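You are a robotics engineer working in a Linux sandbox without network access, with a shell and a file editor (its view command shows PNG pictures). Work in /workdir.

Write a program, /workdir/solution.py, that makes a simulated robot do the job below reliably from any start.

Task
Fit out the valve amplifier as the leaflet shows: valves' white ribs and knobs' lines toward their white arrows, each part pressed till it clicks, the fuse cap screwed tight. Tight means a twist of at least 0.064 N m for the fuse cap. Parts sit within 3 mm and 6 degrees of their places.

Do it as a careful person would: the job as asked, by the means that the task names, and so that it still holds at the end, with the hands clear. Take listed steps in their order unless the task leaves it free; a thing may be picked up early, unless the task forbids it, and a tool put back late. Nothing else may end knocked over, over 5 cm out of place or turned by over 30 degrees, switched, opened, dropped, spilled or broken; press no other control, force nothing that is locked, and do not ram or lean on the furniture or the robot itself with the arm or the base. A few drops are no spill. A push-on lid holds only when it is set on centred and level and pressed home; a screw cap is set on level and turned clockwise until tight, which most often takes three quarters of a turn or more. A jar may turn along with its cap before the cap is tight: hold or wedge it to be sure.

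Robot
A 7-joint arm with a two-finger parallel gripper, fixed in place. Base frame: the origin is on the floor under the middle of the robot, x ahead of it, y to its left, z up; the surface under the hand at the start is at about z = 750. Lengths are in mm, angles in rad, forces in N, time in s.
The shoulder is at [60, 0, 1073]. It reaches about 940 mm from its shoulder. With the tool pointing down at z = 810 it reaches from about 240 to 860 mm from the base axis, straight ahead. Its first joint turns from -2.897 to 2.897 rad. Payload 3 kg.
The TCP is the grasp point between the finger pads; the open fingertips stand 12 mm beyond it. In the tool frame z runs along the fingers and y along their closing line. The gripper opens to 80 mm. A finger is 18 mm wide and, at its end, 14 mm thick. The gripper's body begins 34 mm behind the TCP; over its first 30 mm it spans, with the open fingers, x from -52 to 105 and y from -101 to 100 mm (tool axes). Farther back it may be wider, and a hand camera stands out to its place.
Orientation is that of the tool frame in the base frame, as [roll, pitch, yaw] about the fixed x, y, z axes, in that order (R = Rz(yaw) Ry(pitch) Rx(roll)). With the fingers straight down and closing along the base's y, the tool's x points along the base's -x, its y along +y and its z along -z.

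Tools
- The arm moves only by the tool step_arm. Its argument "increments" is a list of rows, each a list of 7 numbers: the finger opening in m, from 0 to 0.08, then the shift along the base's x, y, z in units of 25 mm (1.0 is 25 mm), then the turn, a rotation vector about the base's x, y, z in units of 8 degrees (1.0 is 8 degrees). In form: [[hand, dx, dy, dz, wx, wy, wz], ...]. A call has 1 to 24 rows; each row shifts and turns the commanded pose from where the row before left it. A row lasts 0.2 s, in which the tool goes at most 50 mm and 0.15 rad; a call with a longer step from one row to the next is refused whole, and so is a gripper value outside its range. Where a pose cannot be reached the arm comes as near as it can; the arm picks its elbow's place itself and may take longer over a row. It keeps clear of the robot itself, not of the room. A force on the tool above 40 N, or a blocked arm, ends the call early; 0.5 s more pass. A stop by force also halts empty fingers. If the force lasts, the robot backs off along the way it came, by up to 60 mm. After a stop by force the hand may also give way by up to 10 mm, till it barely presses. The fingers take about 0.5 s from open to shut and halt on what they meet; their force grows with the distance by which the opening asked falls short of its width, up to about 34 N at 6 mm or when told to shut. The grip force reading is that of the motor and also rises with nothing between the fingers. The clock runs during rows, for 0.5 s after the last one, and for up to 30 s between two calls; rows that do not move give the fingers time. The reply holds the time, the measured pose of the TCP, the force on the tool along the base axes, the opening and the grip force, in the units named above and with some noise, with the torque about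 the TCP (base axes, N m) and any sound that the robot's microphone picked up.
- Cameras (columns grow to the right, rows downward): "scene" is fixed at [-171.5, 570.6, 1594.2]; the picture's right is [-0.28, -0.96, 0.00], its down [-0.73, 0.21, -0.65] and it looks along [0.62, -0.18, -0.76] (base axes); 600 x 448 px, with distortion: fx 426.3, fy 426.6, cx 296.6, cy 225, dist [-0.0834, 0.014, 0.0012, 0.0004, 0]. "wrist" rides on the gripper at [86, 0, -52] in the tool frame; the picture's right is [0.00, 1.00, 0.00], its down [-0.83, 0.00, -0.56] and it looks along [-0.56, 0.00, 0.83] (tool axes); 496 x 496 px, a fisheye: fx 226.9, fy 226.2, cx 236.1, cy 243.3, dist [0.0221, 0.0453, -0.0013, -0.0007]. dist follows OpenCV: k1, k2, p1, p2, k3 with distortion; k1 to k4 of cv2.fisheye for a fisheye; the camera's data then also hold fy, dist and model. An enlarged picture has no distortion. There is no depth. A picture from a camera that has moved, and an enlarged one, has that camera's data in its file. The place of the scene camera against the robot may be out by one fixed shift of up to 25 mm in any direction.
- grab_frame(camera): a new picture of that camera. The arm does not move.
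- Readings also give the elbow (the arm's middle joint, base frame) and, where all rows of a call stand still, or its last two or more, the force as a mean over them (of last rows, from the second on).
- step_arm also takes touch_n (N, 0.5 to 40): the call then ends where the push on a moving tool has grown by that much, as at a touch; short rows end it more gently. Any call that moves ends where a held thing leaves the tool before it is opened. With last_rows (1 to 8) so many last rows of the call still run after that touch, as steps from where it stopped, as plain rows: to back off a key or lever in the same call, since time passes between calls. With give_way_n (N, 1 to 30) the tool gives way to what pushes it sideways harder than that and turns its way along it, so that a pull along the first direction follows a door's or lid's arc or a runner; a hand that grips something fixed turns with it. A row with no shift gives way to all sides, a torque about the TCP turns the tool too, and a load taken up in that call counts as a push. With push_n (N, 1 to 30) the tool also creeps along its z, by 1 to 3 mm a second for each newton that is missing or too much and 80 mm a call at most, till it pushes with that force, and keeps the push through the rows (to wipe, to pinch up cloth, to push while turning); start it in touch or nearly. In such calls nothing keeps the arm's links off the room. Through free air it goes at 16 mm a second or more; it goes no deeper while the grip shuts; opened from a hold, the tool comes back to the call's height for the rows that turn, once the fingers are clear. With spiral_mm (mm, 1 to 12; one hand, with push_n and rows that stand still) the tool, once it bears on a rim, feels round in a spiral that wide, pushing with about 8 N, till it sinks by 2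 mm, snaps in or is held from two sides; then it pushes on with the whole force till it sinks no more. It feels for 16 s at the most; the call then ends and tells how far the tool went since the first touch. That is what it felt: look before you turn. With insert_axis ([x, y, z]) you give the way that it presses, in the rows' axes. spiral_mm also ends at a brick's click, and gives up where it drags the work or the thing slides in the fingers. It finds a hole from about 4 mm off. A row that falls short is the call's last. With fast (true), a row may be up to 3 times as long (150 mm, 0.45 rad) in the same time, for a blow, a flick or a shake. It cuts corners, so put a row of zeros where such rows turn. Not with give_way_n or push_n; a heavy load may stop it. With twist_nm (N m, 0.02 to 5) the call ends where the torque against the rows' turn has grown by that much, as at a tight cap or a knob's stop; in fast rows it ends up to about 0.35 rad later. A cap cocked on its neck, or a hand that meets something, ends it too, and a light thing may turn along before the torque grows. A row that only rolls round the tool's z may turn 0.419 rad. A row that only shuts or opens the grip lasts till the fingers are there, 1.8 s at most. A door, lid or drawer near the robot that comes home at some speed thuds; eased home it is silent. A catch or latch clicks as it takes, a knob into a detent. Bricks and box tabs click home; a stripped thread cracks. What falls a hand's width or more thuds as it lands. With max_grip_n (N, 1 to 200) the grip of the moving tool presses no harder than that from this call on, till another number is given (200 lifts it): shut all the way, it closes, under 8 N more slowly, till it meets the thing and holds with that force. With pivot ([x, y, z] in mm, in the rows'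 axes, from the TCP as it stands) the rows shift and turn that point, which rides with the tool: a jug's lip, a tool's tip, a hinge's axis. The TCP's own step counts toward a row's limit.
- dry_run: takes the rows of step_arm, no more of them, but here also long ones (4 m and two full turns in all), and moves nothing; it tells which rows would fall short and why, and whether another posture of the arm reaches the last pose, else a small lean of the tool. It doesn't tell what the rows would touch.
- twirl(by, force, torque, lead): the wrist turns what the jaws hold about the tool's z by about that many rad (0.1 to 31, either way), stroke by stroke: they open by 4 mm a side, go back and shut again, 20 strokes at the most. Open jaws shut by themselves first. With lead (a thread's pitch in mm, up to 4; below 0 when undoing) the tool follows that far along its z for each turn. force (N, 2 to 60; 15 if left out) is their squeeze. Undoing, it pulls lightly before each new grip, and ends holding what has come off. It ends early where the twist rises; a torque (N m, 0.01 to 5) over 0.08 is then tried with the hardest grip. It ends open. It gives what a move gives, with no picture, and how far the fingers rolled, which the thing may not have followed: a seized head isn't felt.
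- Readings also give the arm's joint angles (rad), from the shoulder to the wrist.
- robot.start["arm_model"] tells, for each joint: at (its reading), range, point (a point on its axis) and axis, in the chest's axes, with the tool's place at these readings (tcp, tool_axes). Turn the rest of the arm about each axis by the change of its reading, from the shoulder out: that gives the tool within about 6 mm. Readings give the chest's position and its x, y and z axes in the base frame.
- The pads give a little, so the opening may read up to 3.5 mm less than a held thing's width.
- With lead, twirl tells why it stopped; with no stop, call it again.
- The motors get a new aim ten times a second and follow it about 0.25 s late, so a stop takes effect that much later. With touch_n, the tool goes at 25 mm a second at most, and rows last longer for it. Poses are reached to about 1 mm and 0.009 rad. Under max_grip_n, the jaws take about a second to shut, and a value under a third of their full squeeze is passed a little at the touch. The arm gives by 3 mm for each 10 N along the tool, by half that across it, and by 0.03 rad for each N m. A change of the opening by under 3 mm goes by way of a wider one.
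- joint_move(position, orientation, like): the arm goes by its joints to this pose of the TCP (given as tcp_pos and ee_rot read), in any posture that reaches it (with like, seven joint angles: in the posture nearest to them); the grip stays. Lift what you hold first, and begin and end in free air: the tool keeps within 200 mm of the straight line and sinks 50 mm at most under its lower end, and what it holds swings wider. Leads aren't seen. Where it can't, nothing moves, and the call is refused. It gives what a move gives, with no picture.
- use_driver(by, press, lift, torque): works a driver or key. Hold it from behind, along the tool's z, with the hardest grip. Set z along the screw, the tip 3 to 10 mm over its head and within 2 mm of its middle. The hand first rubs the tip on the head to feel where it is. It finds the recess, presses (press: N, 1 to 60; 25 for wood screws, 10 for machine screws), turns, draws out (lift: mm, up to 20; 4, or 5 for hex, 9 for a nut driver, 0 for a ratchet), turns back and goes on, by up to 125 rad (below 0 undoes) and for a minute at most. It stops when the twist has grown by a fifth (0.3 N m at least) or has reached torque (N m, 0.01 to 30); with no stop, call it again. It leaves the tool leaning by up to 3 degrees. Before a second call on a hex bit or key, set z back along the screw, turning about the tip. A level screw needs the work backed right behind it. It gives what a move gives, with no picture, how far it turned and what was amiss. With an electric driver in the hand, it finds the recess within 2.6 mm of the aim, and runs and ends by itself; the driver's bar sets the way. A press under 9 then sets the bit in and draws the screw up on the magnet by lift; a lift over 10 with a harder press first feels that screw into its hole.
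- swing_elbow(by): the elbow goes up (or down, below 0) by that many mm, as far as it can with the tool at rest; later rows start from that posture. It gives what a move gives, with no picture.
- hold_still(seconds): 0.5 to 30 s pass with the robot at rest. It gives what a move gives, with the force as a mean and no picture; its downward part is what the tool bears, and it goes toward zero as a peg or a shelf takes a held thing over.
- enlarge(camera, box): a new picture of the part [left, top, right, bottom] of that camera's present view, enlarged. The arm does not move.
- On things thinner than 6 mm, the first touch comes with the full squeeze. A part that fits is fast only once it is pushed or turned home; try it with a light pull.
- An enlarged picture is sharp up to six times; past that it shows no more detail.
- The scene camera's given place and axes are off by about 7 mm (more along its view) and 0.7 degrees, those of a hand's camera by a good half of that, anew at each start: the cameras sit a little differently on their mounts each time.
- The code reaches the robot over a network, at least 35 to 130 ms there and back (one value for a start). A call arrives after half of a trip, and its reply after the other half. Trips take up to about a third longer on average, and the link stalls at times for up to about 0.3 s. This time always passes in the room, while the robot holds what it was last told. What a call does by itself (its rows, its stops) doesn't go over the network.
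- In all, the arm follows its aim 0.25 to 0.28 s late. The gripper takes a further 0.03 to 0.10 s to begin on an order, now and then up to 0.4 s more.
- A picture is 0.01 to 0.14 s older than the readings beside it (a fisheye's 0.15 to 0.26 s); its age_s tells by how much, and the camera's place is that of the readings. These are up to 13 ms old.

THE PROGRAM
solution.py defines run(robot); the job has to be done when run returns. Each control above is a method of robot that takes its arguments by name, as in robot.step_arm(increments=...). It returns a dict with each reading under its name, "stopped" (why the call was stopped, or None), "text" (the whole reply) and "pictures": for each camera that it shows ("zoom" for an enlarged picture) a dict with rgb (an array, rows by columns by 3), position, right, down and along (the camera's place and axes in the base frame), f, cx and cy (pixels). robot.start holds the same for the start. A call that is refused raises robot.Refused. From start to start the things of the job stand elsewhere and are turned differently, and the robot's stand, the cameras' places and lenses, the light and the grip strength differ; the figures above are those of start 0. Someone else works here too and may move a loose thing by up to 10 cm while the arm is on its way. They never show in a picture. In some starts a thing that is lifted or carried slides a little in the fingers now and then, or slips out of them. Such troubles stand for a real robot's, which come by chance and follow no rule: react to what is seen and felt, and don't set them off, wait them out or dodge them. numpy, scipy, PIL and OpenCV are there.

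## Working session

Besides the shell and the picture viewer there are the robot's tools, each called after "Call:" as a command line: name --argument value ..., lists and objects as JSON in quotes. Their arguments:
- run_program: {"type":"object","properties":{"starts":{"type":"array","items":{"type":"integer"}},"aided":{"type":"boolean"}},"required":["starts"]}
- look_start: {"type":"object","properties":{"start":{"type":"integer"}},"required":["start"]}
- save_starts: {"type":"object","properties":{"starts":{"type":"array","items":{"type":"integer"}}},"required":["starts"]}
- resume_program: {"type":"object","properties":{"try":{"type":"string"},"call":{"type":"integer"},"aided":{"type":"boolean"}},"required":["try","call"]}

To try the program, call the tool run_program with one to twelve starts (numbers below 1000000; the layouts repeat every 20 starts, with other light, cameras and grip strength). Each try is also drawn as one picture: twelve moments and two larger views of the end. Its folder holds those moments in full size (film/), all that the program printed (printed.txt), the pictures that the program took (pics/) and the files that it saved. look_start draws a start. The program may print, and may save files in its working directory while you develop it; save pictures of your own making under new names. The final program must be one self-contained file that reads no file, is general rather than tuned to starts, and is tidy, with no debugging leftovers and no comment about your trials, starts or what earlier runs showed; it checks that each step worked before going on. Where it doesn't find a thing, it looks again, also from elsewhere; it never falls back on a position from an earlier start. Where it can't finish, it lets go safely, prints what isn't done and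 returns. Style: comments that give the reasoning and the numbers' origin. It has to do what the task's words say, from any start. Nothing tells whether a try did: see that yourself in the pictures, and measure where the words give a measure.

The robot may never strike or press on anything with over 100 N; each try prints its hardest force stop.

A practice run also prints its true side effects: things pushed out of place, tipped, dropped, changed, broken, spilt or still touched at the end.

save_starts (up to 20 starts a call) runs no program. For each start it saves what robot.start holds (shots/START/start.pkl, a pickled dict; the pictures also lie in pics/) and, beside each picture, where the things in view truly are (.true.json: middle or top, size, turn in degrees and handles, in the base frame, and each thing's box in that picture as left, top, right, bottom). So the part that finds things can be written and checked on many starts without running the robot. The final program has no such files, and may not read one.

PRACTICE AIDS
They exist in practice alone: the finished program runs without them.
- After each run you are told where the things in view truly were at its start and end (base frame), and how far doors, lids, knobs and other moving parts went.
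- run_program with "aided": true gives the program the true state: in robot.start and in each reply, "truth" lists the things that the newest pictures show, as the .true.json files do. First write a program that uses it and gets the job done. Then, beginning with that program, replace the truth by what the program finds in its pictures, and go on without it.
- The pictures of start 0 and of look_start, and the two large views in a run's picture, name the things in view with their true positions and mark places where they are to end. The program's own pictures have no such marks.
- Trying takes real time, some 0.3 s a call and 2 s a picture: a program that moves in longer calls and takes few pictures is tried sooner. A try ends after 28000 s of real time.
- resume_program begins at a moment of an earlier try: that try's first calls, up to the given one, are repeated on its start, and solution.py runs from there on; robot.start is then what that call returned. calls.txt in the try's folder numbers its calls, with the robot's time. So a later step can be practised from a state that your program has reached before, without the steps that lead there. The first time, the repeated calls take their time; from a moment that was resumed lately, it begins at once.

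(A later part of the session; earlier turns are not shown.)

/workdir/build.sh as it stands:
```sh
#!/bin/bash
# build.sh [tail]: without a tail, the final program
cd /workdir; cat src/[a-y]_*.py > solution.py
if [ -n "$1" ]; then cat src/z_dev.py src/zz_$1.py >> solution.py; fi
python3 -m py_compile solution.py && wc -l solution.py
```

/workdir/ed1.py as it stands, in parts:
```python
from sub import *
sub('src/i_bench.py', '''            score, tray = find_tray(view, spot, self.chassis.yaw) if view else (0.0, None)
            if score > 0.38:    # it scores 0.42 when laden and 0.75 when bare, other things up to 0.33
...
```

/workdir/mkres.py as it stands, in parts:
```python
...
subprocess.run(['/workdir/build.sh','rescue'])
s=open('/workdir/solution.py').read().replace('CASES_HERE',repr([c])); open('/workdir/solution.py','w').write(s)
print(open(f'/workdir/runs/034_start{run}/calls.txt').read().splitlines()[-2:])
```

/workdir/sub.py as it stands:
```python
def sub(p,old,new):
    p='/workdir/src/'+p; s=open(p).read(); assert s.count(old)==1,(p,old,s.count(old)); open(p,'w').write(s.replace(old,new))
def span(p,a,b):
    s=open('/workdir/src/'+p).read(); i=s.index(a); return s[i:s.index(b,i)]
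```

```bash
cd /workdir && cat src/h_sight.py
```

```text
# ---------------------------------------------------------------- seeing parts

LEVEL = np.eye(6)[:2]    # the freedoms of a standing part: shifts along x and y


def in_sight(part, view, points):
    """Which of these points (in the part's frame) neither the part itself nor the hand hides."""
    rims = np.array(part.kind.rims, float)
    rays = unit((view.centre - part.foot) @ part.turn - points)
    steps = np.geomspace(0.35, 1.2 * np.ptp(rims[:, 0]), 24)[:, None]
    x, y, z = np.moveaxis(points[:, None] + steps * rays[:, None], -1, 0)
    return ~(np.hypot(x, y) < np.interp(z, *rims.T, 0, 0) - 0.15).any(1) & view.shows(part.at(points))


def contour(part, view):
    """Points (in the part's frame) and tangents of those of its rims and side lines that show."""
    eye = (view.centre - part.foot) @ part.turn
    rims = np.array(part.kind.rims, float)
    angles = bearing(eye) + np.arange(0, 360, 10.0)
    points = [radius * toward(angles) + height * UP for height, radius in rims]
    tangents = [toward(angles + 90)] * len(rims)
    for (low, wide), (high, narrow) in zip(rims, rims[1:]):
        # Rays graze a cone at this angle to either side of the direction toward the eye.
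        cosine = (wide + (eye[2] - low) * (narrow - wide) / (high - low)) / (np.hypot(*eye[:2]) + 1e-9)
        if high - low > 2.5 and abs(cosine) < 0.8:
            shares = np.linspace(0.1, 0.9, int(np.clip(12 * (high - low) / (wide + narrow), 4, 16)))[:, None]
            for side in toward(bearing(eye) + np.degrees(np.arccos(cosine)) * np.array([-1, 1])):
                start, end = wide * side + low * UP, narrow * side + high * UP
                points.append(start + shares * (end - start))
                tangents.append(np.tile(unit(end - start), (len(shares), 1)))
    points, tangents = np.vstack(points), np.vstack(tangents)
    seen = in_sight(part, view, points) & (points[:, 2] >= part.sunk)
    return points[seen], tangents[seen]


def fit_part(view, part, freedoms=LEVEL, reach=4):
    """Move the part's model until its contour lies on the picture's edges. Returns score and part.

    Each freedom is a row of shift and rotation vector; up to reach times each is searched.
    The score is 0.35 to 0.7 for a true match and near 0 for clutter.
    """
    value, scale = 0.0, view.scale(part.middle)
    for blur in (0.7, 0.35, 0.15):
        points, tangents = contour(part, view)
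        if len(points) < 30:
            return 0.0, part
        pixels = view.project(part.at(points))
        across = -doubled(*unit(view.project(part.at(points + 0.1 * tangents)) - pixels).T)
        slopes = np.array([view.project(part.moved(*np.split(row, 2)).at(points)) - pixels for row in freedoms])
        edges = view.edges(blur / scale)

        def score(rows):
            return (read_at(edges, pixels + np.tensordot(rows, slopes, 1)) * across).sum(-1).mean(-1)

        starts = np.array(list(product(np.linspace(-reach, reach, 3 * reach + 1), repeat=len(freedoms))))
        best, value = climb(score, starts[score(starts).argmax()], [blur / 2] * len(freedoms), 2)
        part, reach = part.moved(*np.split(best @ freedoms, 2)), 0
    return value, part


def tint(rgb, white):
    """Lightness, redness and blueness as logarithms against white, which cancels the light."""
    red, green, blue = np.moveaxis(np.log((rgb + 10) / (white + 10)), -1, 0)
    return np.stack([green, red - green, blue - green], -1)


def colour_miss(view, part, white):
    """How far the part's colour is off, in units of what shade and reflections can change."""
    kind = part.kind
    angles = bearing((view.centre - part.foot) @ part.turn) + np.linspace(-50, 50, 9)
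    points = np.vstack([radius * toward(angles) + height * UP for height, radius in np.linspace(*kind.patch, 4)])
    points = points[in_sight(part, view, points)]
    if len(points) < 12:
        return np.inf
    seen = tint(np.median(view.sample(part.at(points)), 0), white)
    # Cameras differ most in how they render strong colours.
    leeway = np.array([0.5, 0.12, 0.15]) + np.abs(kind.colour[1:]).max() * np.array([0, 0.2, 0.2])
    return np.abs((seen - kind.colour) / leeway).max()


def match(view, part, white, reach=2):
    """Fit a standing part, and rate it by both its edges and its colour."""
    score, part = fit_part(view, part, reach=reach)
    miss = colour_miss(view, part, white)
    return (score - 0.1 * miss if miss < 1.6 else 0.0), part


def rim_peaks(view, rims, spot, half):
    """Likely places around spot for the foot of a thing with these rims, from circles in top views."""
    pitch = 0.8
    span = np.arange(-half, half, pitch)
    ring = grid(*[np.arange(-26, 27) * pitch] * 2)
    total = 0.0
    for height, radius in rims:
        edges = edge_map(view.sample(spot + grid(span, span, height)), 1.0)
        weight = np.exp(-(np.linalg.norm(ring, axis=-1) - radius) ** 2)
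        kernel = doubled(*np.moveaxis(unit(ring), -1, 0)[:2]) * (weight / weight.sum())[..., None]
        total = total + sum(cv2.filter2D(edges[..., k], -1, kernel[..., k]) for k in (0, 1)) / len(rims)
    rows, columns = np.nonzero((total == ndimage.maximum_filter(total, 11)) & (total > 0.1))
    return (spot + grid(span, span)[rows, columns])[np.argsort(-total[rows, columns])[:25]]


def off_sight_line(view, point, others):
    """How far the others lie from the line of sight to point."""
    return np.linalg.norm(np.cross(others - view.centre, unit(point - view.centre)), axis=-1)


def ring_tint(view, middle, white):
    """The tint of a level ring of radius 6.5, which fits on the fuse's stand and on a valve's top."""
    return tint(np.percentile(view.sample(middle + 6.5 * toward(np.arange(0, 360, 15))), 60, axis=0), white)


def likely_feet(view, kind, spot, half, white):
    """Places within half of spot where a part of this kind may stand."""
    if kind is FUSE:
        # Its black stand is easier to see, and glints don't mimic it. In red that measures -1.0
        # to -1.6 against white, other round things -0.85 or more.
        return [foot for foot in rim_peaks(view, FUSE_STAND, spot, half)
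                if ring_tint(view, foot + FUSE_STAND[-1][0] * UP, white)[:2].sum() < -0.95]
    # From above only its dark top (-0.7 or less) tells a valve from a capacitor.
    return [foot for foot in rim_peaks(view, kind.rims, spot, half)
            if kind not in VALVES or ring_tint(view, foot + (kind.height - 2) * UP, white)[0] < -0.55]


def find_parts(view, kinds, spot, half, white, fixed):
    """The upright parts of these kinds within half of a spot on the table, the surest first.

    fixed holds points of the chassis and the leaflet, whose fittings and drawings look like parts.
    """
    rated = []
    for kind in kinds:
        for level in kind.levels:
            # A part just outside the window would fall inside it if taken to stand lower.
            for foot in likely_feet(view, kind, spot + level * UP, half if level else half - 20, white):
                part = Part(kind, foot, sunk=FUSE_STAND[-1][0] if kind is FUSE else -1.0)
                if colour_miss(view, part, white) < 3 and off_sight_line(view, part.top, fixed).min() > 8:
                    rate, part = match(view, part, white, reach=0 if kind is FUSE else 2)
                    rated.append((rate - (0 if level else 0.06), part))
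    parts = []
    # Tall parts come first: a valve's dark top passes for the cap.
    for rate, part in sorted(rated, key=lambda found: (found[1].kind.height < TALL, -found[0])):
        # Two readings of one thing share its place or the line of sight to its top.
        twice = any(part.overlaps(other) or off_sight_line(view, part.top, other.top) < other.kind.radius
                    for other in parts)
        if rate > part.kind.sure and not twice and view.shows(np.array([part.foot, part.top])).all():
            parts.append(part)
    return parts


def read_rib(view, part):
    """The angle of a valve's white rib from the model's mark, or None if it doesn't show."""
    # Farther round than 80 degrees the white socket shows beside the base.
    angles = bearing((view.centre - part.foot) @ part.turn) + np.arange(-80.0, 80.1, 0.5)
    # The rib is a bar 3 mm (11 degrees) wide; its outline is centred on its own middle, at radius 15.8.
    points = 15.8 * toward(angles) + np.arange(23.0, 31.0)[:, None, None] * UP
    blue = np.log(np.median(view.sample(part.at(points))[..., 2], 0) + 10)
    bar = ndimage.uniform_filter1d(blue, 12)
    lead = np.minimum(bar[28:-28] - bar[:-56], bar[28:-28] - bar[56:])    # against 14 degrees to each side
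    peak = lead.argmax() + 28
    if lead.max() < 0.35:
        return None
    near = slice(peak - 24, peak + 25)
    weight = np.clip((blue[near] - blue[peak]) / lead.max() + 0.7, 0, 0.4)
    return wrap(weight @ angles[near] / weight.sum())


KNOB_TOP = 19.4


def line_slant(view, part):
    """The angle, up to some 20 degrees, of a knob's black line from the model's mark, or None."""
    along, across = np.arange(-6.0, 10.0, 0.25), np.arange(-6.0, 6.01, 0.1)
    light = lightness(view.sample(part.at(grid(along, across, KNOB_TOP))))
    # The line is 2 mm wide and has the same cream on both sides, unlike a shadow or the knob's edge.
    bar = ndimage.uniform_filter1d(light, 8, axis=0)
    left, right = bar[:-44] - bar[22:-22], bar[44:] - bar[22:-22]
    lead = np.minimum(left, right) - np.abs(left - right)
    cuts = np.nonzero(lead.max(0) > 0.2)[0]
    if len(cuts) < 12:    # 3 mm of its 9
        return None
    middles = []
    for cut in cuts:
        row = lead[:, cut].argmax() + 22
        near = slice(row - 20, row + 21)
        weight = np.clip((bar[row, cut] - light[near, cut]) / lead[:, cut].max() + 0.75, 0, 0.5)
        middles.append(weight @ across[near] / weight.sum())
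    return np.degrees(np.arctan(theilslopes(middles, along[cuts])[0]))


def read_line(view, part):
    """The same wherever the line points: it starts from the darkest spoke of the knob's top."""
    spokes = np.linspace(3, 7, 9)[:, None, None] * toward(np.arange(0.0, 360, 5)) + KNOB_TOP * UP
    light = lightness(view.sample(part.at(spokes))).mean(0)
    angle = 5.0 * np.argmax(np.minimum(np.roll(light, 8), np.roll(light, -8)) - light)
    for _ in range(2):
        slant = line_slant(view, part.moved(rotation=angle * part.turn[:, 2]))
        if slant is None:
            return None
        angle += slant
    return wrap(angle)


def with_mark(view, part):
    """The part turned so that its mark lies where the picture has it, or None."""
    angle = 0.0 if part.kind.mark is None else (read_line if part.kind is KNOB else read_rib)(view, part)
    return None if angle is None else part.moved(rotation=angle * part.turn[:, 2])


def as_held(view, part, tool):
    """The part in the fingers as the view has it; tool holds the tool's axes.

    One view can hardly tell a slide toward the camera from one upward, so the simplest account
    wins: no slide, then one along a single axis, then one with a tilt.
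    """
    x, y, z, tilt = *np.hstack([tool.T, np.zeros((3, 3))]), np.r_[0, 0, 0, 2 * tool[:, 1]]
    fits = [(max(fit_part(view, part, np.array([x, y]), 1)[0], 0.2), part)]
    for freedoms, reach, doubt in (([z, y / 12], 12, 0.04), ([x, y / 8], 8, 0.08), ([x, z, tilt], 6, 0.16)):
        score, slid = fit_part(view, part, np.array(freedoms), reach)
        if np.linalg.norm(slid.foot - part.foot) > 2.5:    # less is within the errors of sight
            fits.append((score - doubt, slid))
    part = max(fits, key=lambda fit: fit[0])[1]
    return part.moved(rotation=turn_in_hand(view, part) * part.turn[:, 2])


def turn_in_hand(view, part):
    """The best guess of how far the held part's mark lies from the model's."""
    angle, trust = None, 0.0
    if part.kind is KNOB:       # its flutes turn it by a few degrees as the fingers shut
        angle, trust = line_slant(view, fit_part(view, part, reach=3)[1]), 1.0
    if part.kind in VALVES:     # this reading and the one before the grasp are each good to 1.2 degrees
        base = Part(replace(part.kind, rims=part.kind.rims[:2]), part.foot, part.turn)    # the fingers hide the glass
        angle, trust = read_rib(view, fit_part(view, base, reach=2)[1]), 0.5
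    return trust * angle if angle is not None and abs(angle) < 10 else 0.0


def as_seated(view, part):
    """The part as it stands on or up to 15 mm over its seat, with its mark read, or None."""
    sideways = unit(np.cross(part.middle - view.centre, UP))
    score, seen = fit_part(view, part.moved(5 * UP), np.array([[*UP, 0, 0, 0], [*sideways / 5, 0, 0, 0]]), 10)
    # A bare seat can score 0.3 and a part hardly under 0.35; a mark that shows is proof of its own.
    return with_mark(view, seen) if score > (0.33 if part.kind.mark is None else 0.22) else None
```

```bash
cd /workdir && sed -i "s#sub('src/#sub('#" ed1.py && python3 ed1.py && ./build.sh && awk 'length>120{print FILENAME": "FNR}' solution.py; cat > unused.py <<'E'
import ast,re,collections
s=open('/workdir/solution.py').read(); t=ast.parse(s)
names=collections.Counter(re.findall(r'[A-Za-z_]\w*',re.sub(r'#.*','',s)))
for n in ast.walk(t):
    if isinstance(n,(ast.FunctionDef,ast.ClassDef)) and names[n.name]<2: print('def',n.name)
    if isinstance(n,ast.Name) and isinstance(n.ctx,ast.Store) and names[n.id]<2: print('var',n.id,n.lineno)
    if isinstance(n,ast.alias) and names[(n.asname or n.name).split('.')[0]]<2: print('imp',n.name)
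E
python3 unused.py; grep -n -i "start [0-9]\|trial\|run [0-9]\|debug\|open(" solution.py
```

```text
1921 solution.py
def run
```

```bash
cd /workdir && cp solution.py final_v3.py && rm -rf src_bak4 && cp -r src src_bak4 && md5sum solution.py && df -h /workdir | tail -1
```

```text
4edd639b0c31f9da1ebbf17594903ab5  solution.py
/dev/vda        252G  6.8G   75G   9% /
```

Call:
run_program --starts '[500,501,502,503,504,505,506,507,508,509,510,511]'

```text
start 500: the program ran to its end; ended at 605 s after 431 calls; force stops 0; side effects: none; picture: runs/041_start500/film.png
truly, at the start (base frame, mm): amplifier chassis middle [601.0, 415.0, 805.0], turned -45.0 degrees; fuse middle [313.0, 465.0, 772.0], turned -44.0 degrees; rectifier valve middle [793.0, 176.0, 807.0], turned -6.0 degrees; output valve middle [738.0, 209.0, 801.0], turned -51.0 degrees; output valve middle [847.0, 142.0, 801.0], turned 4.0 degrees; preamp valve middle [759.0, 121.0, 790.0], turned -61.0 degrees; preamp valve middle [726.0, 66.0, 790.0], turned -16.0 degrees; valve shield middle [705.0, 155.0, 809.0], turned -31.0 degrees; capacitor middle [671.0, 100.0, 798.0], turned -31.0 degrees; valve shield middle [814.0, 88.0, 809.0], turned -31.0 degrees; capacitor middle [781.0, 33.0, 798.0], turned -31.0 degrees; pointer knob middle [256.0, 588.0, 766.0], turned -14.0 degrees; pointer knob middle [288.0, 558.0, 766.0], turned -69.0 degrees; pointer knob middle [320.0, 527.0, 766.0], turned -34.0 degrees; pointer knob middle [352.0, 497.0, 766.0], turned -89.0 degrees; lamp jewel middle [230.0, 544.0, 766.0], turned -44.0 degrees
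truly, at the end (base frame, mm): amplifier chassis middle [600.0, 415.0, 805.0], turned -45.0 degrees; rectifier valve middle [507.0, 503.0, 857.0], turned -48.0 degrees; output valve middle [552.0, 457.0, 851.0], turned -44.0 degrees; output valve middle [597.0, 412.0, 851.0], turned -46.0 degrees; preamp valve middle [688.0, 321.0, 841.0], turned -45.0 degrees; preamp valve middle [642.0, 366.0, 841.0], turned -44.0 degrees; valve shield middle [688.0, 322.0, 843.0], turned -72.0 degrees; capacitor middle [615.0, 477.0, 833.0], turned -72.0 degrees; valve shield middle [643.0, 367.0, 843.0], turned -32.0 degrees; capacitor middle [663.0, 429.0, 833.0], turned -52.0 degrees; pointer knob middle [572.0, 358.0, 817.0], turned -45.0 degrees; pointer knob middle [533.0, 396.0, 817.0], turned -47.0 degrees; pointer knob middle [648.0, 281.0, 817.0], turned -44.0 degrees; pointer knob middle [610.0, 320.0, 817.0], turned -45.0 degrees; lamp jewel middle [495.0, 434.0, 818.0], turned -14.0 degrees; fuse cap middle [461.0, 468.0, 830.0], turned -31.0 degrees
All parts are fitted, and the fuse cap is tight.

start 501: the program ran to its end; ended at 656 s after 455 calls; force stops 0; side effects: none; picture: runs/041_start501/film.png
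truly, at the start (base frame, mm): amplifier chassis middle [612.0, 398.0, 805.0], turned -46.0 degrees; fuse middle [336.0, 419.0, 772.0], turned -45.0 degrees; rectifier valve middle [814.0, 168.0, 807.0], turned -1.0 degrees; output valve middle [756.0, 196.0, 801.0], turned -46.0 degrees; output valve middle [871.0, 139.0, 801.0], turned 9.0 degrees; preamp valve middle [785.0, 110.0, 790.0], turned -56.0 degrees; preamp valve middle [757.0, 53.0, 790.0], turned -11.0 degrees; valve shield middle [728.0, 139.0, 809.0], turned -26.0 degrees; capacitor middle [700.0, 82.0, 798.0], turned -26.0 degrees; valve shield middle [843.0, 82.0, 809.0], turned -26.0 degrees; capacitor middle [814.0, 25.0, 798.0], turned -26.0 degrees; pointer knob middle [282.0, 544.0, 766.0], turned -15.0 degrees; pointer knob middle [313.0, 513.0, 766.0], turned -70.0 degrees; pointer knob middle [344.0, 482.0, 766.0], turned -35.0 degrees; pointer knob middle [376.0, 451.0, 766.0], turned -90.0 degrees; lamp jewel middle [254.0, 500.0, 766.0], turned -45.0 degrees
truly, at the end (base frame, mm): amplifier chassis middle [612.0, 398.0, 805.0], turned -46.0 degrees; rectifier valve middle [520.0, 487.0, 857.0], turned -46.0 degrees; output valve middle [564.0, 441.0, 851.0], turned -48.0 degrees; output valve middle [608.0, 394.0, 851.0], turned -47.0 degrees; preamp valve middle [697.0, 302.0, 841.0], turned -46.0 degrees; preamp valve middle [653.0, 348.0, 841.0], turned -44.0 degrees; valve shield middle [653.0, 349.0, 843.0], turned -26.0 degrees; capacitor middle [627.0, 460.0, 833.0], turned -66.0 degrees; valve shield middle [698.0, 303.0, 843.0], turned 4.0 degrees; capacitor middle [674.0, 411.0, 833.0], turned -26.0 degrees; pointer knob middle [582.0, 341.0, 817.0], turned -46.0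 degrees; pointer knob middle [619.0, 302.0, 817.0], turned -46.0 degrees; pointer knob middle [657.0, 263.0, 817.0], turned -46.0 degrees; pointer knob middle [544.0, 380.0, 817.0], turned -45.0 degrees; lamp jewel middle [507.0, 419.0, 818.0], turned -45.0 degrees; fuse cap middle [474.0, 453.0, 830.0], turned -8.0 degrees
All parts are fitted, and the fuse cap is tight.

start 502: the program ran to its end; ended at 588 s after 414 calls; force stops 0; side effects: none; picture: runs/041_start502/film.png
truly, at the start (base frame, mm): amplifier chassis middle [562.0, 360.0, 805.0], turned -56.0 degrees; fuse middle [302.0, 444.0, 772.0], turned -53.0 degrees; rectifier valve middle [851.0, 136.0, 807.0], turned -47.0 degrees; output valve middle [830.0, 197.0, 801.0], turned -92.0 degrees; output valve middle [870.0, 75.0, 801.0], turned -37.0 degrees; preamp valve middle [789.0, 117.0, 790.0], turned -102.0 degrees; preamp valve middle [728.0, 97.0, 790.0], turned -57.0 degrees; valve shield middle [770.0, 177.0, 809.0], turned -72.0 degrees; capacitor middle [709.0, 158.0, 798.0], turned -72.0 degrees; valve shield middle [809.0, 56.0, 809.0], turned -72.0 degrees; capacitor middle [748.0, 36.0, 798.0], turned -72.0 degrees; pointer knob middle [267.0, 575.0, 766.0], turned -23.0 degrees; pointer knob middle [293.0, 540.0, 766.0], turned -78.0 degrees; pointer knob middle [320.0, 505.0, 766.0], turned -43.0 degrees; pointer knob middle [346.0, 469.0, 766.0], turned -98.0 degrees; lamp jewel middle [234.0, 537.0, 766.0], turned -53.0 degrees
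truly, at the end (base frame, mm): amplifier chassis middle [562.0, 360.0, 805.0], turned -56.0 degrees; rectifier valve middle [487.0, 464.0, 857.0], turned -56.0 degrees; output valve middle [522.0, 410.0, 851.0], turned -56.0 degrees; output valve middle [558.0, 357.0, 851.0], turned -56.0 degrees; preamp valve middle [630.0, 251.0, 841.0], turned -56.0 degrees; preamp valve middle [594.0, 304.0, 841.0], turned -56.0 degrees; valve shield middle [594.0, 305.0, 843.0], turned -72.0 degrees; capacitor middle [626.0, 362.0, 833.0], turned -78.0 degrees; valve shield middle [630.0, 252.0, 843.0], turned -112.0 degrees; capacitor middle [588.0, 418.0, 833.0], turned -118.0 degrees; pointer knob middle [492.0, 354.0, 817.0], turned -56.0 degrees; pointer knob middle [583.0, 220.0, 817.0], turned -56.0 degrees; pointer knob middle [553.0, 265.0, 817.0], turned -56.0 degrees; pointer knob middle [523.0, 309.0, 817.0], turned -53.0 degrees; lamp jewel middle [462.0, 399.0, 818.0], turned -35.0 degrees; fuse cap middle [435.0, 438.0, 830.0], turned -42.0 degrees
All parts are fitted, and the fuse cap is tight.

start 503: the program ran to its end; ended at 590 s after 414 calls; force stops 0; side effects: none; picture: runs/041_start503/film.png
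truly, at the start (base frame, mm): amplifier chassis middle [578.0, 385.0, 805.0], turned -47.0 degrees; fuse middle [299.0, 479.0, 772.0], turned -39.0 degrees; rectifier valve middle [799.0, 146.0, 807.0], turned -29.0 degrees; output valve middle [761.0, 197.0, 801.0], turned -74.0 degrees; output valve middle [837.0, 94.0, 801.0], turned -19.0 degrees; preamp valve middle [747.0, 108.0, 790.0], turned -84.0 degrees; preamp valve middle [696.0, 70.0, 790.0], turned -39.0 degrees; valve shield middle [710.0, 160.0, 809.0], turned -54.0 degrees; capacitor middle [658.0, 122.0, 798.0], turned -54.0 degrees; valve shield middle [786.0, 57.0, 809.0], turned -54.0 degrees; capacitor middle [734.0, 19.0, 798.0], turned -54.0 degrees; pointer knob middle [232.0, 597.0, 766.0], turned -9.0 degrees; pointer knob middle [266.0, 570.0, 766.0], turned -64.0 degrees; pointer knob middle [301.0, 542.0, 766.0], turned -29.0 degrees; pointer knob middle [335.0, 514.0, 766.0], turned -84.0 degrees; lamp jewel middle [209.0, 551.0, 766.0], turned -39.0 degrees
truly, at the end (base frame, mm): amplifier chassis middle [578.0, 385.0, 805.0], turned -47.0 degrees; rectifier valve middle [487.0, 476.0, 857.0], turned -48.0 degrees; output valve middle [574.0, 382.0, 851.0], turned -46.0 degrees; output valve middle [531.0, 428.0, 851.0], turned -46.0 degrees; preamp valve middle [662.0, 288.0, 841.0], turned -46.0 degrees; preamp valve middle [618.0, 335.0, 841.0], turned -47.0 degrees; valve shield middle [662.0, 289.0, 843.0], turned -13.0 degrees; capacitor middle [594.0, 447.0, 833.0], turned -94.0 degrees; valve shield middle [619.0, 336.0, 843.0], turned -53.0 degrees; capacitor middle [641.0, 397.0, 833.0], turned -54.0 degrees; pointer knob middle [547.0, 329.0, 817.0], turned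 -47.0 degrees; pointer knob middle [510.0, 368.0, 817.0], turned -49.0 degrees; pointer knob middle [584.0, 289.0, 817.0], turned -46.0 degrees; pointer knob middle [621.0, 250.0, 817.0], turned -47.0 degrees; lamp jewel middle [473.0, 407.0, 818.0], turned -59.0 degrees; fuse cap middle [440.0, 442.0, 830.0], turned -21.0 degrees
All parts are fitted, and the fuse cap is tight.

start 504: the program ran to its end; ended at 573 s after 414 calls; force stops 0; side effects: none; picture: runs/041_start504/film.png
truly, at the start (base frame, mm): amplifier chassis middle [571.0, 372.0, 805.0], turned -45.0 degrees; rectifier valve middle [827.0, 174.0, 807.0], turned -25.0 degrees; output valve middle [786.0, 223.0, 801.0], turned -70.0 degrees; output valve middle [868.0, 124.0, 801.0], turned -15.0 degrees; preamp valve middle [777.0, 133.0, 790.0], turned -80.0 degrees; preamp valve middle [728.0, 91.0, 790.0], turned -35.0 degrees; valve shield middle [737.0, 182.0, 809.0], turned -50.0 degrees; capacitor middle [688.0, 141.0, 798.0], turned -50.0 degrees; valve shield middle [819.0, 84.0, 809.0], turned -50.0 degrees; capacitor middle [770.0, 43.0, 798.0], turned -50.0 degrees; pointer knob middle [222.0, 575.0, 766.0], turned -12.0 degrees; pointer knob middle [254.0, 545.0, 766.0], turned -67.0 degrees; pointer knob middle [287.0, 516.0, 766.0], turned -32.0 degrees; pointer knob middle [320.0, 487.0, 766.0], turned -87.0 degrees; lamp jewel middle [196.0, 530.0, 766.0], turned -42.0 degrees; fuse cap middle [239.0, 492.0, 767.0], turned -42.0 degrees
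truly, at the end (base frame, mm): amplifier chassis middle [571.0, 372.0, 805.0], turned -45.0 degrees; rectifier valve middle [477.0, 459.0, 857.0], turned -44.0 degrees; output valve middle [523.0, 414.0, 851.0], turned -44.0 degrees; output valve middle [568.0, 369.0, 851.0], turned -44.0 degrees; preamp valve middle [659.0, 279.0, 841.0], turned -43.0 degrees; preamp valve middle [614.0, 324.0, 841.0], turned -44.0 degrees; valve shield middle [660.0, 279.0, 843.0], turned -90.0 degrees; capacitor middle [585.0, 434.0, 833.0], turned -91.0 degrees; valve shield middle [614.0, 324.0, 843.0], turned -49.0 degrees; capacitor middle [633.0, 387.0, 833.0], turned -51.0 degrees; pointer knob middle [543.0, 315.0, 817.0], turned -44.0 degrees; pointer knob middle [581.0, 277.0, 817.0], turned -44.0 degrees; pointer knob middle [620.0, 239.0, 817.0], turned -44.0 degrees; pointer knob middle [504.0, 353.0, 817.0], turned -45.0 degrees; lamp jewel middle [466.0, 390.0, 818.0], turned -63.0 degrees; fuse cap middle [432.0, 424.0, 830.0], turned -26.0 degrees
All parts are fitted, and the fuse cap is tight.

start 505: the program ran to its end; ended at 582 s after 396 calls; force stops 0; side effects: none; picture: runs/041_start505/film.png
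truly, at the start (base frame, mm): amplifier chassis middle [566.0, 376.0, 805.0], turned -40.0 degrees; fuse middle [307.0, 449.0, 772.0], turned -46.0 degrees; rectifier valve middle [772.0, 175.0, 807.0], turned -21.0 degrees; output valve middle [728.0, 221.0, 801.0], turned -66.0 degrees; output valve middle [816.0, 128.0, 801.0], turned -11.0 degrees; preamp valve middle [725.0, 131.0, 790.0], turned -76.0 degrees; preamp valve middle [679.0, 86.0, 790.0], turned -31.0 degrees; valve shield middle [682.0, 177.0, 809.0], turned -46.0 degrees; capacitor middle [636.0, 133.0, 798.0], turned -46.0 degrees; valve shield middle [770.0, 85.0, 809.0], turned -46.0 degrees; capacitor middle [724.0, 40.0, 798.0], turned -46.0 degrees; pointer knob middle [255.0, 575.0, 766.0], turned -16.0 degrees; pointer knob middle [286.0, 543.0, 766.0], turned -71.0 degrees; pointer knob middle [316.0, 511.0, 766.0], turned -36.0 degrees; pointer knob middle [347.0, 480.0, 766.0], turned -91.0 degrees; lamp jewel middle [227.0, 532.0, 766.0], turned -46.0 degrees
truly, at the end (base frame, mm): amplifier chassis middle [566.0, 376.0, 805.0], turned -40.0 degrees; rectifier valve middle [465.0, 456.0, 857.0], turned -42.0 degrees; output valve middle [563.0, 372.0, 851.0], turned -40.0 degrees; output valve middle [514.0, 414.0, 851.0], turned -39.0 degrees; preamp valve middle [660.0, 290.0, 841.0], turned -42.0 degrees; preamp valve middle [611.0, 331.0, 841.0], turned -40.0 degrees; valve shield middle [660.0, 290.0, 843.0], turned -6.0 degrees; capacitor middle [575.0, 439.0, 833.0], turned -86.0 degrees; valve shield middle [612.0, 331.0, 843.0], turned -46.0 degrees; capacitor middle [626.0, 395.0, 833.0], turned -47.0 degrees; pointer knob middle [500.0, 352.0, 817.0], turned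 -41.0 degrees; pointer knob middle [582.0, 282.0, 817.0], turned -41.0 degrees; pointer knob middle [624.0, 247.0, 817.0], turned -41.0 degrees; pointer knob middle [541.0, 317.0, 817.0], turned -41.0 degrees; lamp jewel middle [459.0, 387.0, 818.0], turned -62.0 degrees; fuse cap middle [422.0, 418.0, 830.0], turned -31.0 degrees
All parts are fitted, and the fuse cap is tight.

start 506: the program ran to its end; ended at 613 s after 411 calls; force stops 0; side effects: none; picture: runs/041_start506/film.png
truly, at the start (base frame, mm): amplifier chassis middle [561.0, 346.0, 805.0], turned -43.0 degrees; fuse middle [304.0, 432.0, 772.0], turned -45.0 degrees; rectifier valve middle [791.0, 166.0, 807.0], turned -22.0 degrees; output valve middle [747.0, 213.0, 801.0], turned -67.0 degrees; output valve middle [834.0, 119.0, 801.0], turned -12.0 degrees; preamp valve middle [744.0, 123.0, 790.0], turned -77.0 degrees; preamp valve middle [697.0, 79.0, 790.0], turned -32.0 degrees; valve shield middle [701.0, 170.0, 809.0], turned -47.0 degrees; capacitor middle [654.0, 126.0, 798.0], turned -47.0 degrees; valve shield middle [788.0, 76.0, 809.0], turned -47.0 degrees; capacitor middle [741.0, 33.0, 798.0], turned -47.0 degrees; pointer knob middle [249.0, 556.0, 766.0], turned -15.0 degrees; pointer knob middle [281.0, 525.0, 766.0], turned -70.0 degrees; pointer knob middle [312.0, 494.0, 766.0], turned -35.0 degrees; pointer knob middle [343.0, 464.0, 766.0], turned -90.0 degrees; lamp jewel middle [222.0, 513.0, 766.0], turned -45.0 degrees
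truly, at the end (base frame, mm): amplifier chassis middle [561.0, 345.0, 805.0], turned -43.0 degrees; rectifier valve middle [464.0, 430.0, 857.0], turned -45.0 degrees; output valve middle [558.0, 342.0, 851.0], turned -45.0 degrees; output valve middle [511.0, 386.0, 851.0], turned -43.0 degrees; preamp valve middle [651.0, 255.0, 841.0], turned -44.0 degrees; preamp valve middle [605.0, 298.0, 841.0], turned -44.0 degrees; valve shield middle [652.0, 255.0, 843.0], turned -20.0 degrees; capacitor middle [573.0, 408.0, 833.0], turned -88.0 degrees; valve shield middle [605.0, 299.0, 843.0], turned -47.0 degrees; capacitor middle [623.0, 362.0, 833.0], turned -48.0 degrees; pointer knob middle [494.0, 324.0, 817.0], turned -43.0 degrees; pointer knob middle [534.0, 287.0, 817.0], turned -43.0 degrees; pointer knob middle [613.0, 214.0, 817.0], turned -43.0 degrees; pointer knob middle [573.0, 250.0, 817.0], turned -43.0 degrees; lamp jewel middle [455.0, 361.0, 818.0], turned -24.0 degrees; fuse cap middle [420.0, 393.0, 830.0], turned -32.0 degrees
All parts are fitted, and the fuse cap is tight.

start 507: the program ran to its end; ended at 587 s after 413 calls; force stops 0; side effects: none; picture: runs/041_start507/film.png
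truly, at the start (base frame, mm): amplifier chassis middle [579.0, 395.0, 805.0], turned -42.0 degrees; fuse middle [333.0, 440.0, 772.0], turned -45.0 degrees; rectifier valve middle [783.0, 136.0, 807.0], turned -20.0 degrees; output valve middle [737.0, 181.0, 801.0], turned -65.0 degrees; output valve middle [828.0, 90.0, 801.0], turned -10.0 degrees; preamp valve middle [737.0, 91.0, 790.0], turned -75.0 degrees; preamp valve middle [692.0, 45.0, 790.0], turned -30.0 degrees; valve shield middle [692.0, 136.0, 809.0], turned -45.0 degrees; capacitor middle [647.0, 91.0, 798.0], turned -45.0 degrees; valve shield middle [783.0, 46.0, 809.0], turned -45.0 degrees; capacitor middle [737.0, 1.0, 798.0], turned -45.0 degrees; pointer knob middle [279.0, 565.0, 766.0], turned -15.0 degrees; pointer knob middle [310.0, 534.0, 766.0], turned -70.0 degrees; pointer knob middle [341.0, 503.0, 766.0], turned -35.0 degrees; pointer knob middle [372.0, 471.0, 766.0], turned -90.0 degrees; lamp jewel middle [252.0, 522.0, 766.0], turned -45.0 degrees
truly, at the end (base frame, mm): amplifier chassis middle [579.0, 395.0, 805.0], turned -42.0 degrees; rectifier valve middle [482.0, 478.0, 857.0], turned -41.0 degrees; output valve middle [576.0, 391.0, 851.0], turned -44.0 degrees; output valve middle [528.0, 434.0, 851.0], turned -43.0 degrees; preamp valve middle [670.0, 305.0, 841.0], turned -42.0 degrees; preamp valve middle [623.0, 348.0, 841.0], turned -41.0 degrees; valve shield middle [671.0, 306.0, 843.0], turned -15.0 degrees; capacitor middle [590.0, 458.0, 833.0], turned -85.0 degrees; valve shield middle [624.0, 349.0, 843.0], turned -44.0 degrees; capacitor middle [641.0, 412.0, 833.0], turned -66.0 degrees; pointer knob middle [513.0, 373.0, 817.0], turned -43.0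 degrees; pointer knob middle [632.0, 263.0, 817.0], turned -43.0 degrees; pointer knob middle [593.0, 300.0, 817.0], turned -43.0 degrees; pointer knob middle [553.0, 336.0, 817.0], turned -44.0 degrees; lamp jewel middle [473.0, 409.0, 818.0], turned -24.0 degrees; fuse cap middle [437.0, 441.0, 830.0], turned -28.0 degrees
All parts are fitted, and the fuse cap is tight.

start 508: the program ran to its end; ended at 634 s after 450 calls; force stops 0; side effects: none; picture: runs/041_start508/film.png
truly, at the start (base frame, mm): amplifier chassis middle [563.0, 384.0, 805.0], turned -44.0 degrees; fuse middle [293.0, 477.0, 772.0], turned -35.0 degrees; rectifier valve middle [794.0, 175.0, 807.0], turned -32.0 degrees; output valve middle [759.0, 229.0, 801.0], turned -77.0 degrees; output valve middle [828.0, 121.0, 801.0], turned -22.0 degrees; preamp valve middle [739.0, 141.0, 790.0], turned -87.0 degrees; preamp valve middle [686.0, 106.0, 790.0], turned -42.0 degrees; valve shield middle [706.0, 195.0, 809.0], turned -57.0 degrees; capacitor middle [652.0, 160.0, 798.0], turned -57.0 degrees; valve shield middle [774.0, 87.0, 809.0], turned -57.0 degrees; capacitor middle [721.0, 53.0, 798.0], turned -57.0 degrees; pointer knob middle [219.0, 590.0, 766.0], turned -5.0 degrees; pointer knob middle [255.0, 565.0, 766.0], turned -60.0 degrees; pointer knob middle [291.0, 539.0, 766.0], turned -25.0 degrees; pointer knob middle [327.0, 514.0, 766.0], turned -80.0 degrees; lamp jewel middle [199.0, 543.0, 766.0], turned -35.0 degrees
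truly, at the end (base frame, mm): amplifier chassis middle [562.0, 383.0, 805.0], turned -44.0 degrees; rectifier valve middle [467.0, 469.0, 857.0], turned -44.0 degrees; output valve middle [559.0, 380.0, 851.0], turned -44.0 degrees; output valve middle [513.0, 424.0, 851.0], turned -42.0 degrees; preamp valve middle [651.0, 291.0, 841.0], turned -43.0 degrees; preamp valve middle [605.0, 336.0, 841.0], turned -44.0 degrees; valve shield middle [652.0, 292.0, 843.0], turned -104.0 degrees; capacitor middle [575.0, 446.0, 833.0], turned -96.0 degrees; valve shield middle [605.0, 336.0, 843.0], turned -57.0 degrees; capacitor middle [624.0, 399.0, 832.0], turned -57.0 degrees; pointer knob middle [495.0, 363.0, 817.0], turned -44.0 degrees; pointer knob middle [534.0, 326.0, 817.0], turned -45.0 degrees; pointer knob middle [612.0, 251.0, 817.0], turned -44.0 degrees; pointer knob middle [573.0, 288.0, 817.0], turned -44.0 degrees; lamp jewel middle [456.0, 400.0, 818.0], turned -51.0 degrees; fuse cap middle [422.0, 434.0, 830.0], turned -20.0 degrees
rectifier valve, attempt 1: the rectifier valve has left the fingers
All parts are fitted, and the fuse cap is tight.

start 509: the program ran to its end; ended at 623 s after 425 calls; force stops 0; side effects: none; picture: runs/041_start509/film.png
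truly, at the start (base frame, mm): amplifier chassis middle [554.0, 362.0, 805.0], turned -51.0 degrees; fuse middle [310.0, 456.0, 772.0], turned -40.0 degrees; rectifier valve middle [804.0, 158.0, 807.0], turned -20.0 degrees; output valve middle [758.0, 203.0, 801.0], turned -65.0 degrees; output valve middle [849.0, 113.0, 801.0], turned -10.0 degrees; preamp valve middle [758.0, 113.0, 790.0], turned -75.0 degrees; preamp valve middle [714.0, 67.0, 790.0], turned -30.0 degrees; valve shield middle [714.0, 158.0, 809.0], turned -45.0 degrees; capacitor middle [668.0, 113.0, 798.0], turned -45.0 degrees; valve shield middle [804.0, 68.0, 809.0], turned -45.0 degrees; capacitor middle [759.0, 23.0, 798.0], turned -45.0 degrees; pointer knob middle [246.0, 576.0, 766.0], turned -10.0 degrees; pointer knob middle [280.0, 547.0, 766.0], turned -65.0 degrees; pointer knob middle [313.0, 519.0, 766.0], turned -30.0 degrees; pointer knob middle [347.0, 490.0, 766.0], turned -85.0 degrees; lamp jewel middle [222.0, 531.0, 766.0], turned -40.0 degrees
truly, at the end (base frame, mm): amplifier chassis middle [554.0, 362.0, 805.0], turned -51.0 degrees; rectifier valve middle [471.0, 458.0, 857.0], turned -52.0 degrees; output valve middle [510.0, 408.0, 851.0], turned -52.0 degrees; output valve middle [551.0, 359.0, 851.0], turned -50.0 degrees; preamp valve middle [631.0, 259.0, 841.0], turned -50.0 degrees; preamp valve middle [591.0, 309.0, 841.0], turned -49.0 degrees; valve shield middle [592.0, 309.0, 843.0], turned -45.0 degrees; capacitor middle [575.0, 422.0, 833.0], turned -84.0 degrees; valve shield middle [632.0, 260.0, 843.0], turned -85.0 degrees; capacitor middle [618.0, 369.0, 833.0], turned -44.0 degrees; pointer knob middle [520.0, 308.0, 817.0], turned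 -51.0 degrees; pointer knob middle [486.0, 350.0, 817.0], turned -52.0 degrees; pointer knob middle [588.0, 224.0, 817.0], turned -51.0 degrees; pointer knob middle [554.0, 266.0, 817.0], turned -51.0 degrees; lamp jewel middle [452.0, 391.0, 818.0], turned -93.0 degrees; fuse cap middle [421.0, 429.0, 830.0], turned -29.0 degrees
lamp jewel, attempt 1: the lamp jewel is no longer where it was
All parts are fitted, and the fuse cap is tight.

start 510: the program ran to its end; ended at 592 s after 424 calls; force stops 0; side effects: none; picture: runs/041_start510/film.png
truly, at the start (base frame, mm): amplifier chassis middle [592.0, 414.0, 805.0], turned -45.0 degrees; fuse middle [281.0, 448.0, 772.0], turned -49.0 degrees; rectifier valve middle [772.0, 176.0, 807.0], turned -2.0 degrees; output valve middle [715.0, 205.0, 801.0], turned -47.0 degrees; output valve middle [829.0, 146.0, 801.0], turned 8.0 degrees; preamp valve middle [742.0, 118.0, 790.0], turned -57.0 degrees; preamp valve middle [714.0, 61.0, 790.0], turned -12.0 degrees; valve shield middle [686.0, 148.0, 809.0], turned -27.0 degrees; capacitor middle [657.0, 91.0, 798.0], turned -27.0 degrees; valve shield middle [800.0, 89.0, 809.0], turned -27.0 degrees; capacitor middle [771.0, 33.0, 798.0], turned -27.0 degrees; pointer knob middle [235.0, 576.0, 766.0], turned -19.0 degrees; pointer knob middle [264.0, 543.0, 766.0], turned -74.0 degrees; pointer knob middle [293.0, 509.0, 766.0], turned -39.0 degrees; pointer knob middle [322.0, 476.0, 766.0], turned -94.0 degrees; lamp jewel middle [205.0, 535.0, 766.0], turned -49.0 degrees
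truly, at the end (base frame, mm): amplifier chassis middle [592.0, 414.0, 805.0], turned -45.0 degrees; rectifier valve middle [498.0, 501.0, 857.0], turned -46.0 degrees; output valve middle [588.0, 410.0, 851.0], turned -46.0 degrees; output valve middle [543.0, 456.0, 851.0], turned -46.0 degrees; preamp valve middle [679.0, 320.0, 841.0], turned -45.0 degrees; preamp valve middle [634.0, 365.0, 841.0], turned -43.0 degrees; valve shield middle [634.0, 366.0, 843.0], turned -27.0 degrees; capacitor middle [606.0, 476.0, 833.0], turned -68.0 degrees; valve shield middle [680.0, 321.0, 843.0], turned -67.0 degrees; capacitor middle [654.0, 428.0, 833.0], turned -28.0 degrees; pointer knob middle [563.0, 356.0, 817.0], turned -45.0 degrees; pointer knob middle [601.0, 318.0, 817.0], turned -46.0 degrees; pointer knob middle [640.0, 280.0, 817.0], turned -45.0 degrees; pointer knob middle [525.0, 394.0, 817.0], turned -45.0 degrees; lamp jewel middle [486.0, 433.0, 818.0], turned -16.0 degrees; fuse cap middle [452.0, 466.0, 830.0], turned -29.0 degrees
All parts are fitted, and the fuse cap is tight.

start 511: the program ran to its end; ended at 633 s after 439 calls; force stops 0; side effects: none; picture: runs/041_start511/film.png
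truly, at the start (base frame, mm): amplifier chassis middle [575.0, 386.0, 805.0], turned -49.0 degrees; fuse middle [318.0, 428.0, 772.0], turned -46.0 degrees; rectifier valve middle [787.0, 170.0, 807.0], turned -18.0 degrees; output valve middle [740.0, 213.0, 801.0], turned -63.0 degrees; output valve middle [834.0, 126.0, 801.0], turned -8.0 degrees; preamp valve middle [744.0, 123.0, 790.0], turned -73.0 degrees; preamp valve middle [700.0, 75.0, 790.0], turned -28.0 degrees; valve shield middle [697.0, 166.0, 809.0], turned -43.0 degrees; capacitor middle [654.0, 119.0, 798.0], turned -43.0 degrees; valve shield middle [791.0, 80.0, 809.0], turned -43.0 degrees; capacitor middle [748.0, 33.0, 798.0], turned -43.0 degrees; pointer knob middle [266.0, 554.0, 766.0], turned -16.0 degrees; pointer knob middle [297.0, 522.0, 766.0], turned -71.0 degrees; pointer knob middle [327.0, 490.0, 766.0], turned -36.0 degrees; pointer knob middle [358.0, 459.0, 766.0], turned -91.0 degrees; lamp jewel middle [238.0, 511.0, 766.0], turned -46.0 degrees
truly, at the end (base frame, mm): amplifier chassis middle [575.0, 386.0, 805.0], turned -49.0 degrees; rectifier valve middle [487.0, 479.0, 857.0], turned -50.0 degrees; output valve middle [571.0, 383.0, 851.0], turned -47.0 degrees; output valve middle [529.0, 431.0, 851.0], turned -47.0 degrees; preamp valve middle [656.0, 286.0, 841.0], turned -48.0 degrees; preamp valve middle [614.0, 334.0, 841.0], turned -47.0 degrees; valve shield middle [614.0, 335.0, 843.0], turned -43.0 degrees; capacitor middle [638.0, 396.0, 833.0], turned -42.0 degrees; valve shield middle [656.0, 287.0, 843.0], turned -3.0 degrees; capacitor middle [593.0, 447.0, 833.0], turned -82.0 degrees; pointer knob middle [542.0, 330.0, 817.0], turned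 -49.0 degrees; pointer knob middle [578.0, 290.0, 817.0], turned -51.0 degrees; pointer knob middle [613.0, 249.0, 817.0], turned -49.0 degrees; pointer knob middle [507.0, 371.0, 817.0], turned -49.0 degrees; lamp jewel middle [471.0, 412.0, 818.0], turned -67.0 degrees; fuse cap middle [439.0, 448.0, 830.0], turned -33.0 degrees
fuse cap, attempt 1: the fuse cap is no longer where it was
All parts are fitted, and the fuse cap is tight.
```

```bash
cd /workdir && ls runs/041_start508 && cat > ver.py <<'E'
import numpy as np
# true end states as reported: chassis (x,y,yaw); rect, out, out, pre, pre (x,y,yaw); knobs (x,y,yaw); shields, capacitors, jewel, cap (x,y)
D={
500:[(600,415,-45),[(507,503,-48),(552,457,-44),(597,412,-46),(688,321,-45),(642,366,-44)],[(572,358,-45),(533,396,-47),(648,281,-44),(610,320,-45)],[(688,322),(615,477),(643,367),(663,429),(495,434),(461,468)]],
501:[(612,398,-46),[(520,487,-46),(564,441,-48),(608,394,-47),(697,302,-46),(653,348,-44)],[(582,341,-46),(619,302,-46),(657,263,-46),(544,380,-45)],[(653,349),(627,460),(698,303),(674,411),(507,419),(474,453)]],
502:[(562,360,-56),[(487,464,-56),(522,410,-56),(558,357,-56),(630,251,-56),(594,304,-56)],[(492,354,-56),(583,220,-56),(553,265,-56),(523,309,-53)],[(594,305),(626,362),(630,252),(588,418),(462,399),(435,438)]],
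503:[(578,385,-47),[(487,476,-48),(574,382,-46),(531,428,-46),(662,288,-46),(618,335,-47)],[(547,329,-47),(510,368,-49),(584,289,-46),(621,250,-47)],[(662,289),(594,447),(619,336),(641,397),(473,407),(440,442)]],
504:[(571,372,-45),[(477,459,-44),(523,414,-44),(568,369,-44),(659,279,-43),(614,324,-44)],[(543,315,-44),(581,277,-44),(620,239,-44),(504,353,-45)],[(660,279),(585,434),(614,324),(633,387),(466,390),(432,424)]],
505:[(566,376,-40),[(465,456,-42),(563,372,-40),(514,414,-39),(660,290,-42),(611,331,-40)],[(500,352,-41),(582,282,-41),(624,247,-41),(541,317,-41)],[(660,290),(575,439),(612,331),(626,395),(459,387),(422,418)]],
506:[(561,345,-43),[(464,430,-45),(558,342,-45),(511,386,-43),(651,255,-44),(605,298,-44)],[(494,324,-43),(534,287,-43),(613,214,-43),(573,250,-43)],[(652,255),(573,408),(605,299),(623,362),(455,361),(420,393)]],
507:[(579,395,-42),[(482,478,-41),(576,391,-44),(528,434,-43),(670,305,-42),(623,348,-41)],[(513,373,-43),(632,263,-43),(593,300,-43),(553,336,-44)],[(671,306),(590,458),(624,349),(641,412),(473,409),(437,441)]],
508:[(562,383,-44),[(467,469,-44),(559,380,-44),(513,424,-42),(651,291,-43),(605,336,-44)],[(495,363,-44),(534,326,-45),(612,251,-44),(573,288,-44)],[(652,292),(575,446),(605,336),(624,399),(456,400),(422,434)]],
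509:[(554,362,-51),[(471,458,-52),(510,408,-52),(551,359,-50),(631,259,-50),(591,309,-49)],[(520,308,-51),(486,350,-52),(588,224,-51),(554,266,-51)],[(592,309),(575,422),(632,260),(618,369),(452,391),(421,429)]],
510:[(592,414,-45),[(498,501,-46),(588,410,-46),(543,456,-46),(679,320,-45),(634,365,-43)],[(563,356,-45),(601,318,-46),(640,280,-45),(525,394,-45)],[(634,366),(606,476),(680,321),(654,428),(486,433),(452,466)]],
511:[(575,386,-49),[(487,479,-50),(571,383,-47),(529,431,-47),(656,286,-48),(614,334,-47)],[(542,330,-49),(578,290,-51),(613,249,-49),(507,371,-49)],[(614,335),(638,396),(656,287),(593,447),(471,412),(439,448)]]}
seats=np.array([(u,-4) for u in(-128,-64,0,64,128)]+[(u,-61) for u in(-136,-88,-34,20,74,128)]+[(-34,54),(34,54)],float)
for s,(c,v,k,r) in D.items():
    a=np.radians(c[2]); R=np.array([[np.cos(a),np.sin(a)],[-np.sin(a),np.cos(a)]])
    P=np.array([p[:2] for p in v+k+r],float); L=(P-c[:2])@R.T
    d=np.linalg.norm(L[:,None]-seats,axis=2)
    print(s,'worst place %.1f mm'%d.min(1).max(),'worst turn',max(abs(p[2]-c[2]) for p in v+k),'seats filled',len(set(d.argmin(1))))
E
python3 ver.py
```

```text
calls.txt
film
film.png
pics
printed.txt
solution.py
500 worst place 1.0 mm worst turn 3 seats filled 13
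501 worst place 1.7 mm worst turn 2 seats filled 13
502 worst place 1.2 mm worst turn 3 seats filled 13
503 worst place 1.2 mm worst turn 2 seats filled 13
504 worst place 1.7 mm worst turn 2 seats filled 13
505 worst place 1.7 mm worst turn 2 seats filled 13
506 worst place 0.9 mm worst turn 2 seats filled 13
507 worst place 2.0 mm worst turn 2 seats filled 13
508 worst place 1.1 mm worst turn 2 seats filled 13
509 worst place 1.4 mm worst turn 2 seats filled 13
510 worst place 1.7 mm worst turn 2 seats filled 13
511 worst place 1.4 mm worst turn 2 seats filled 13
```

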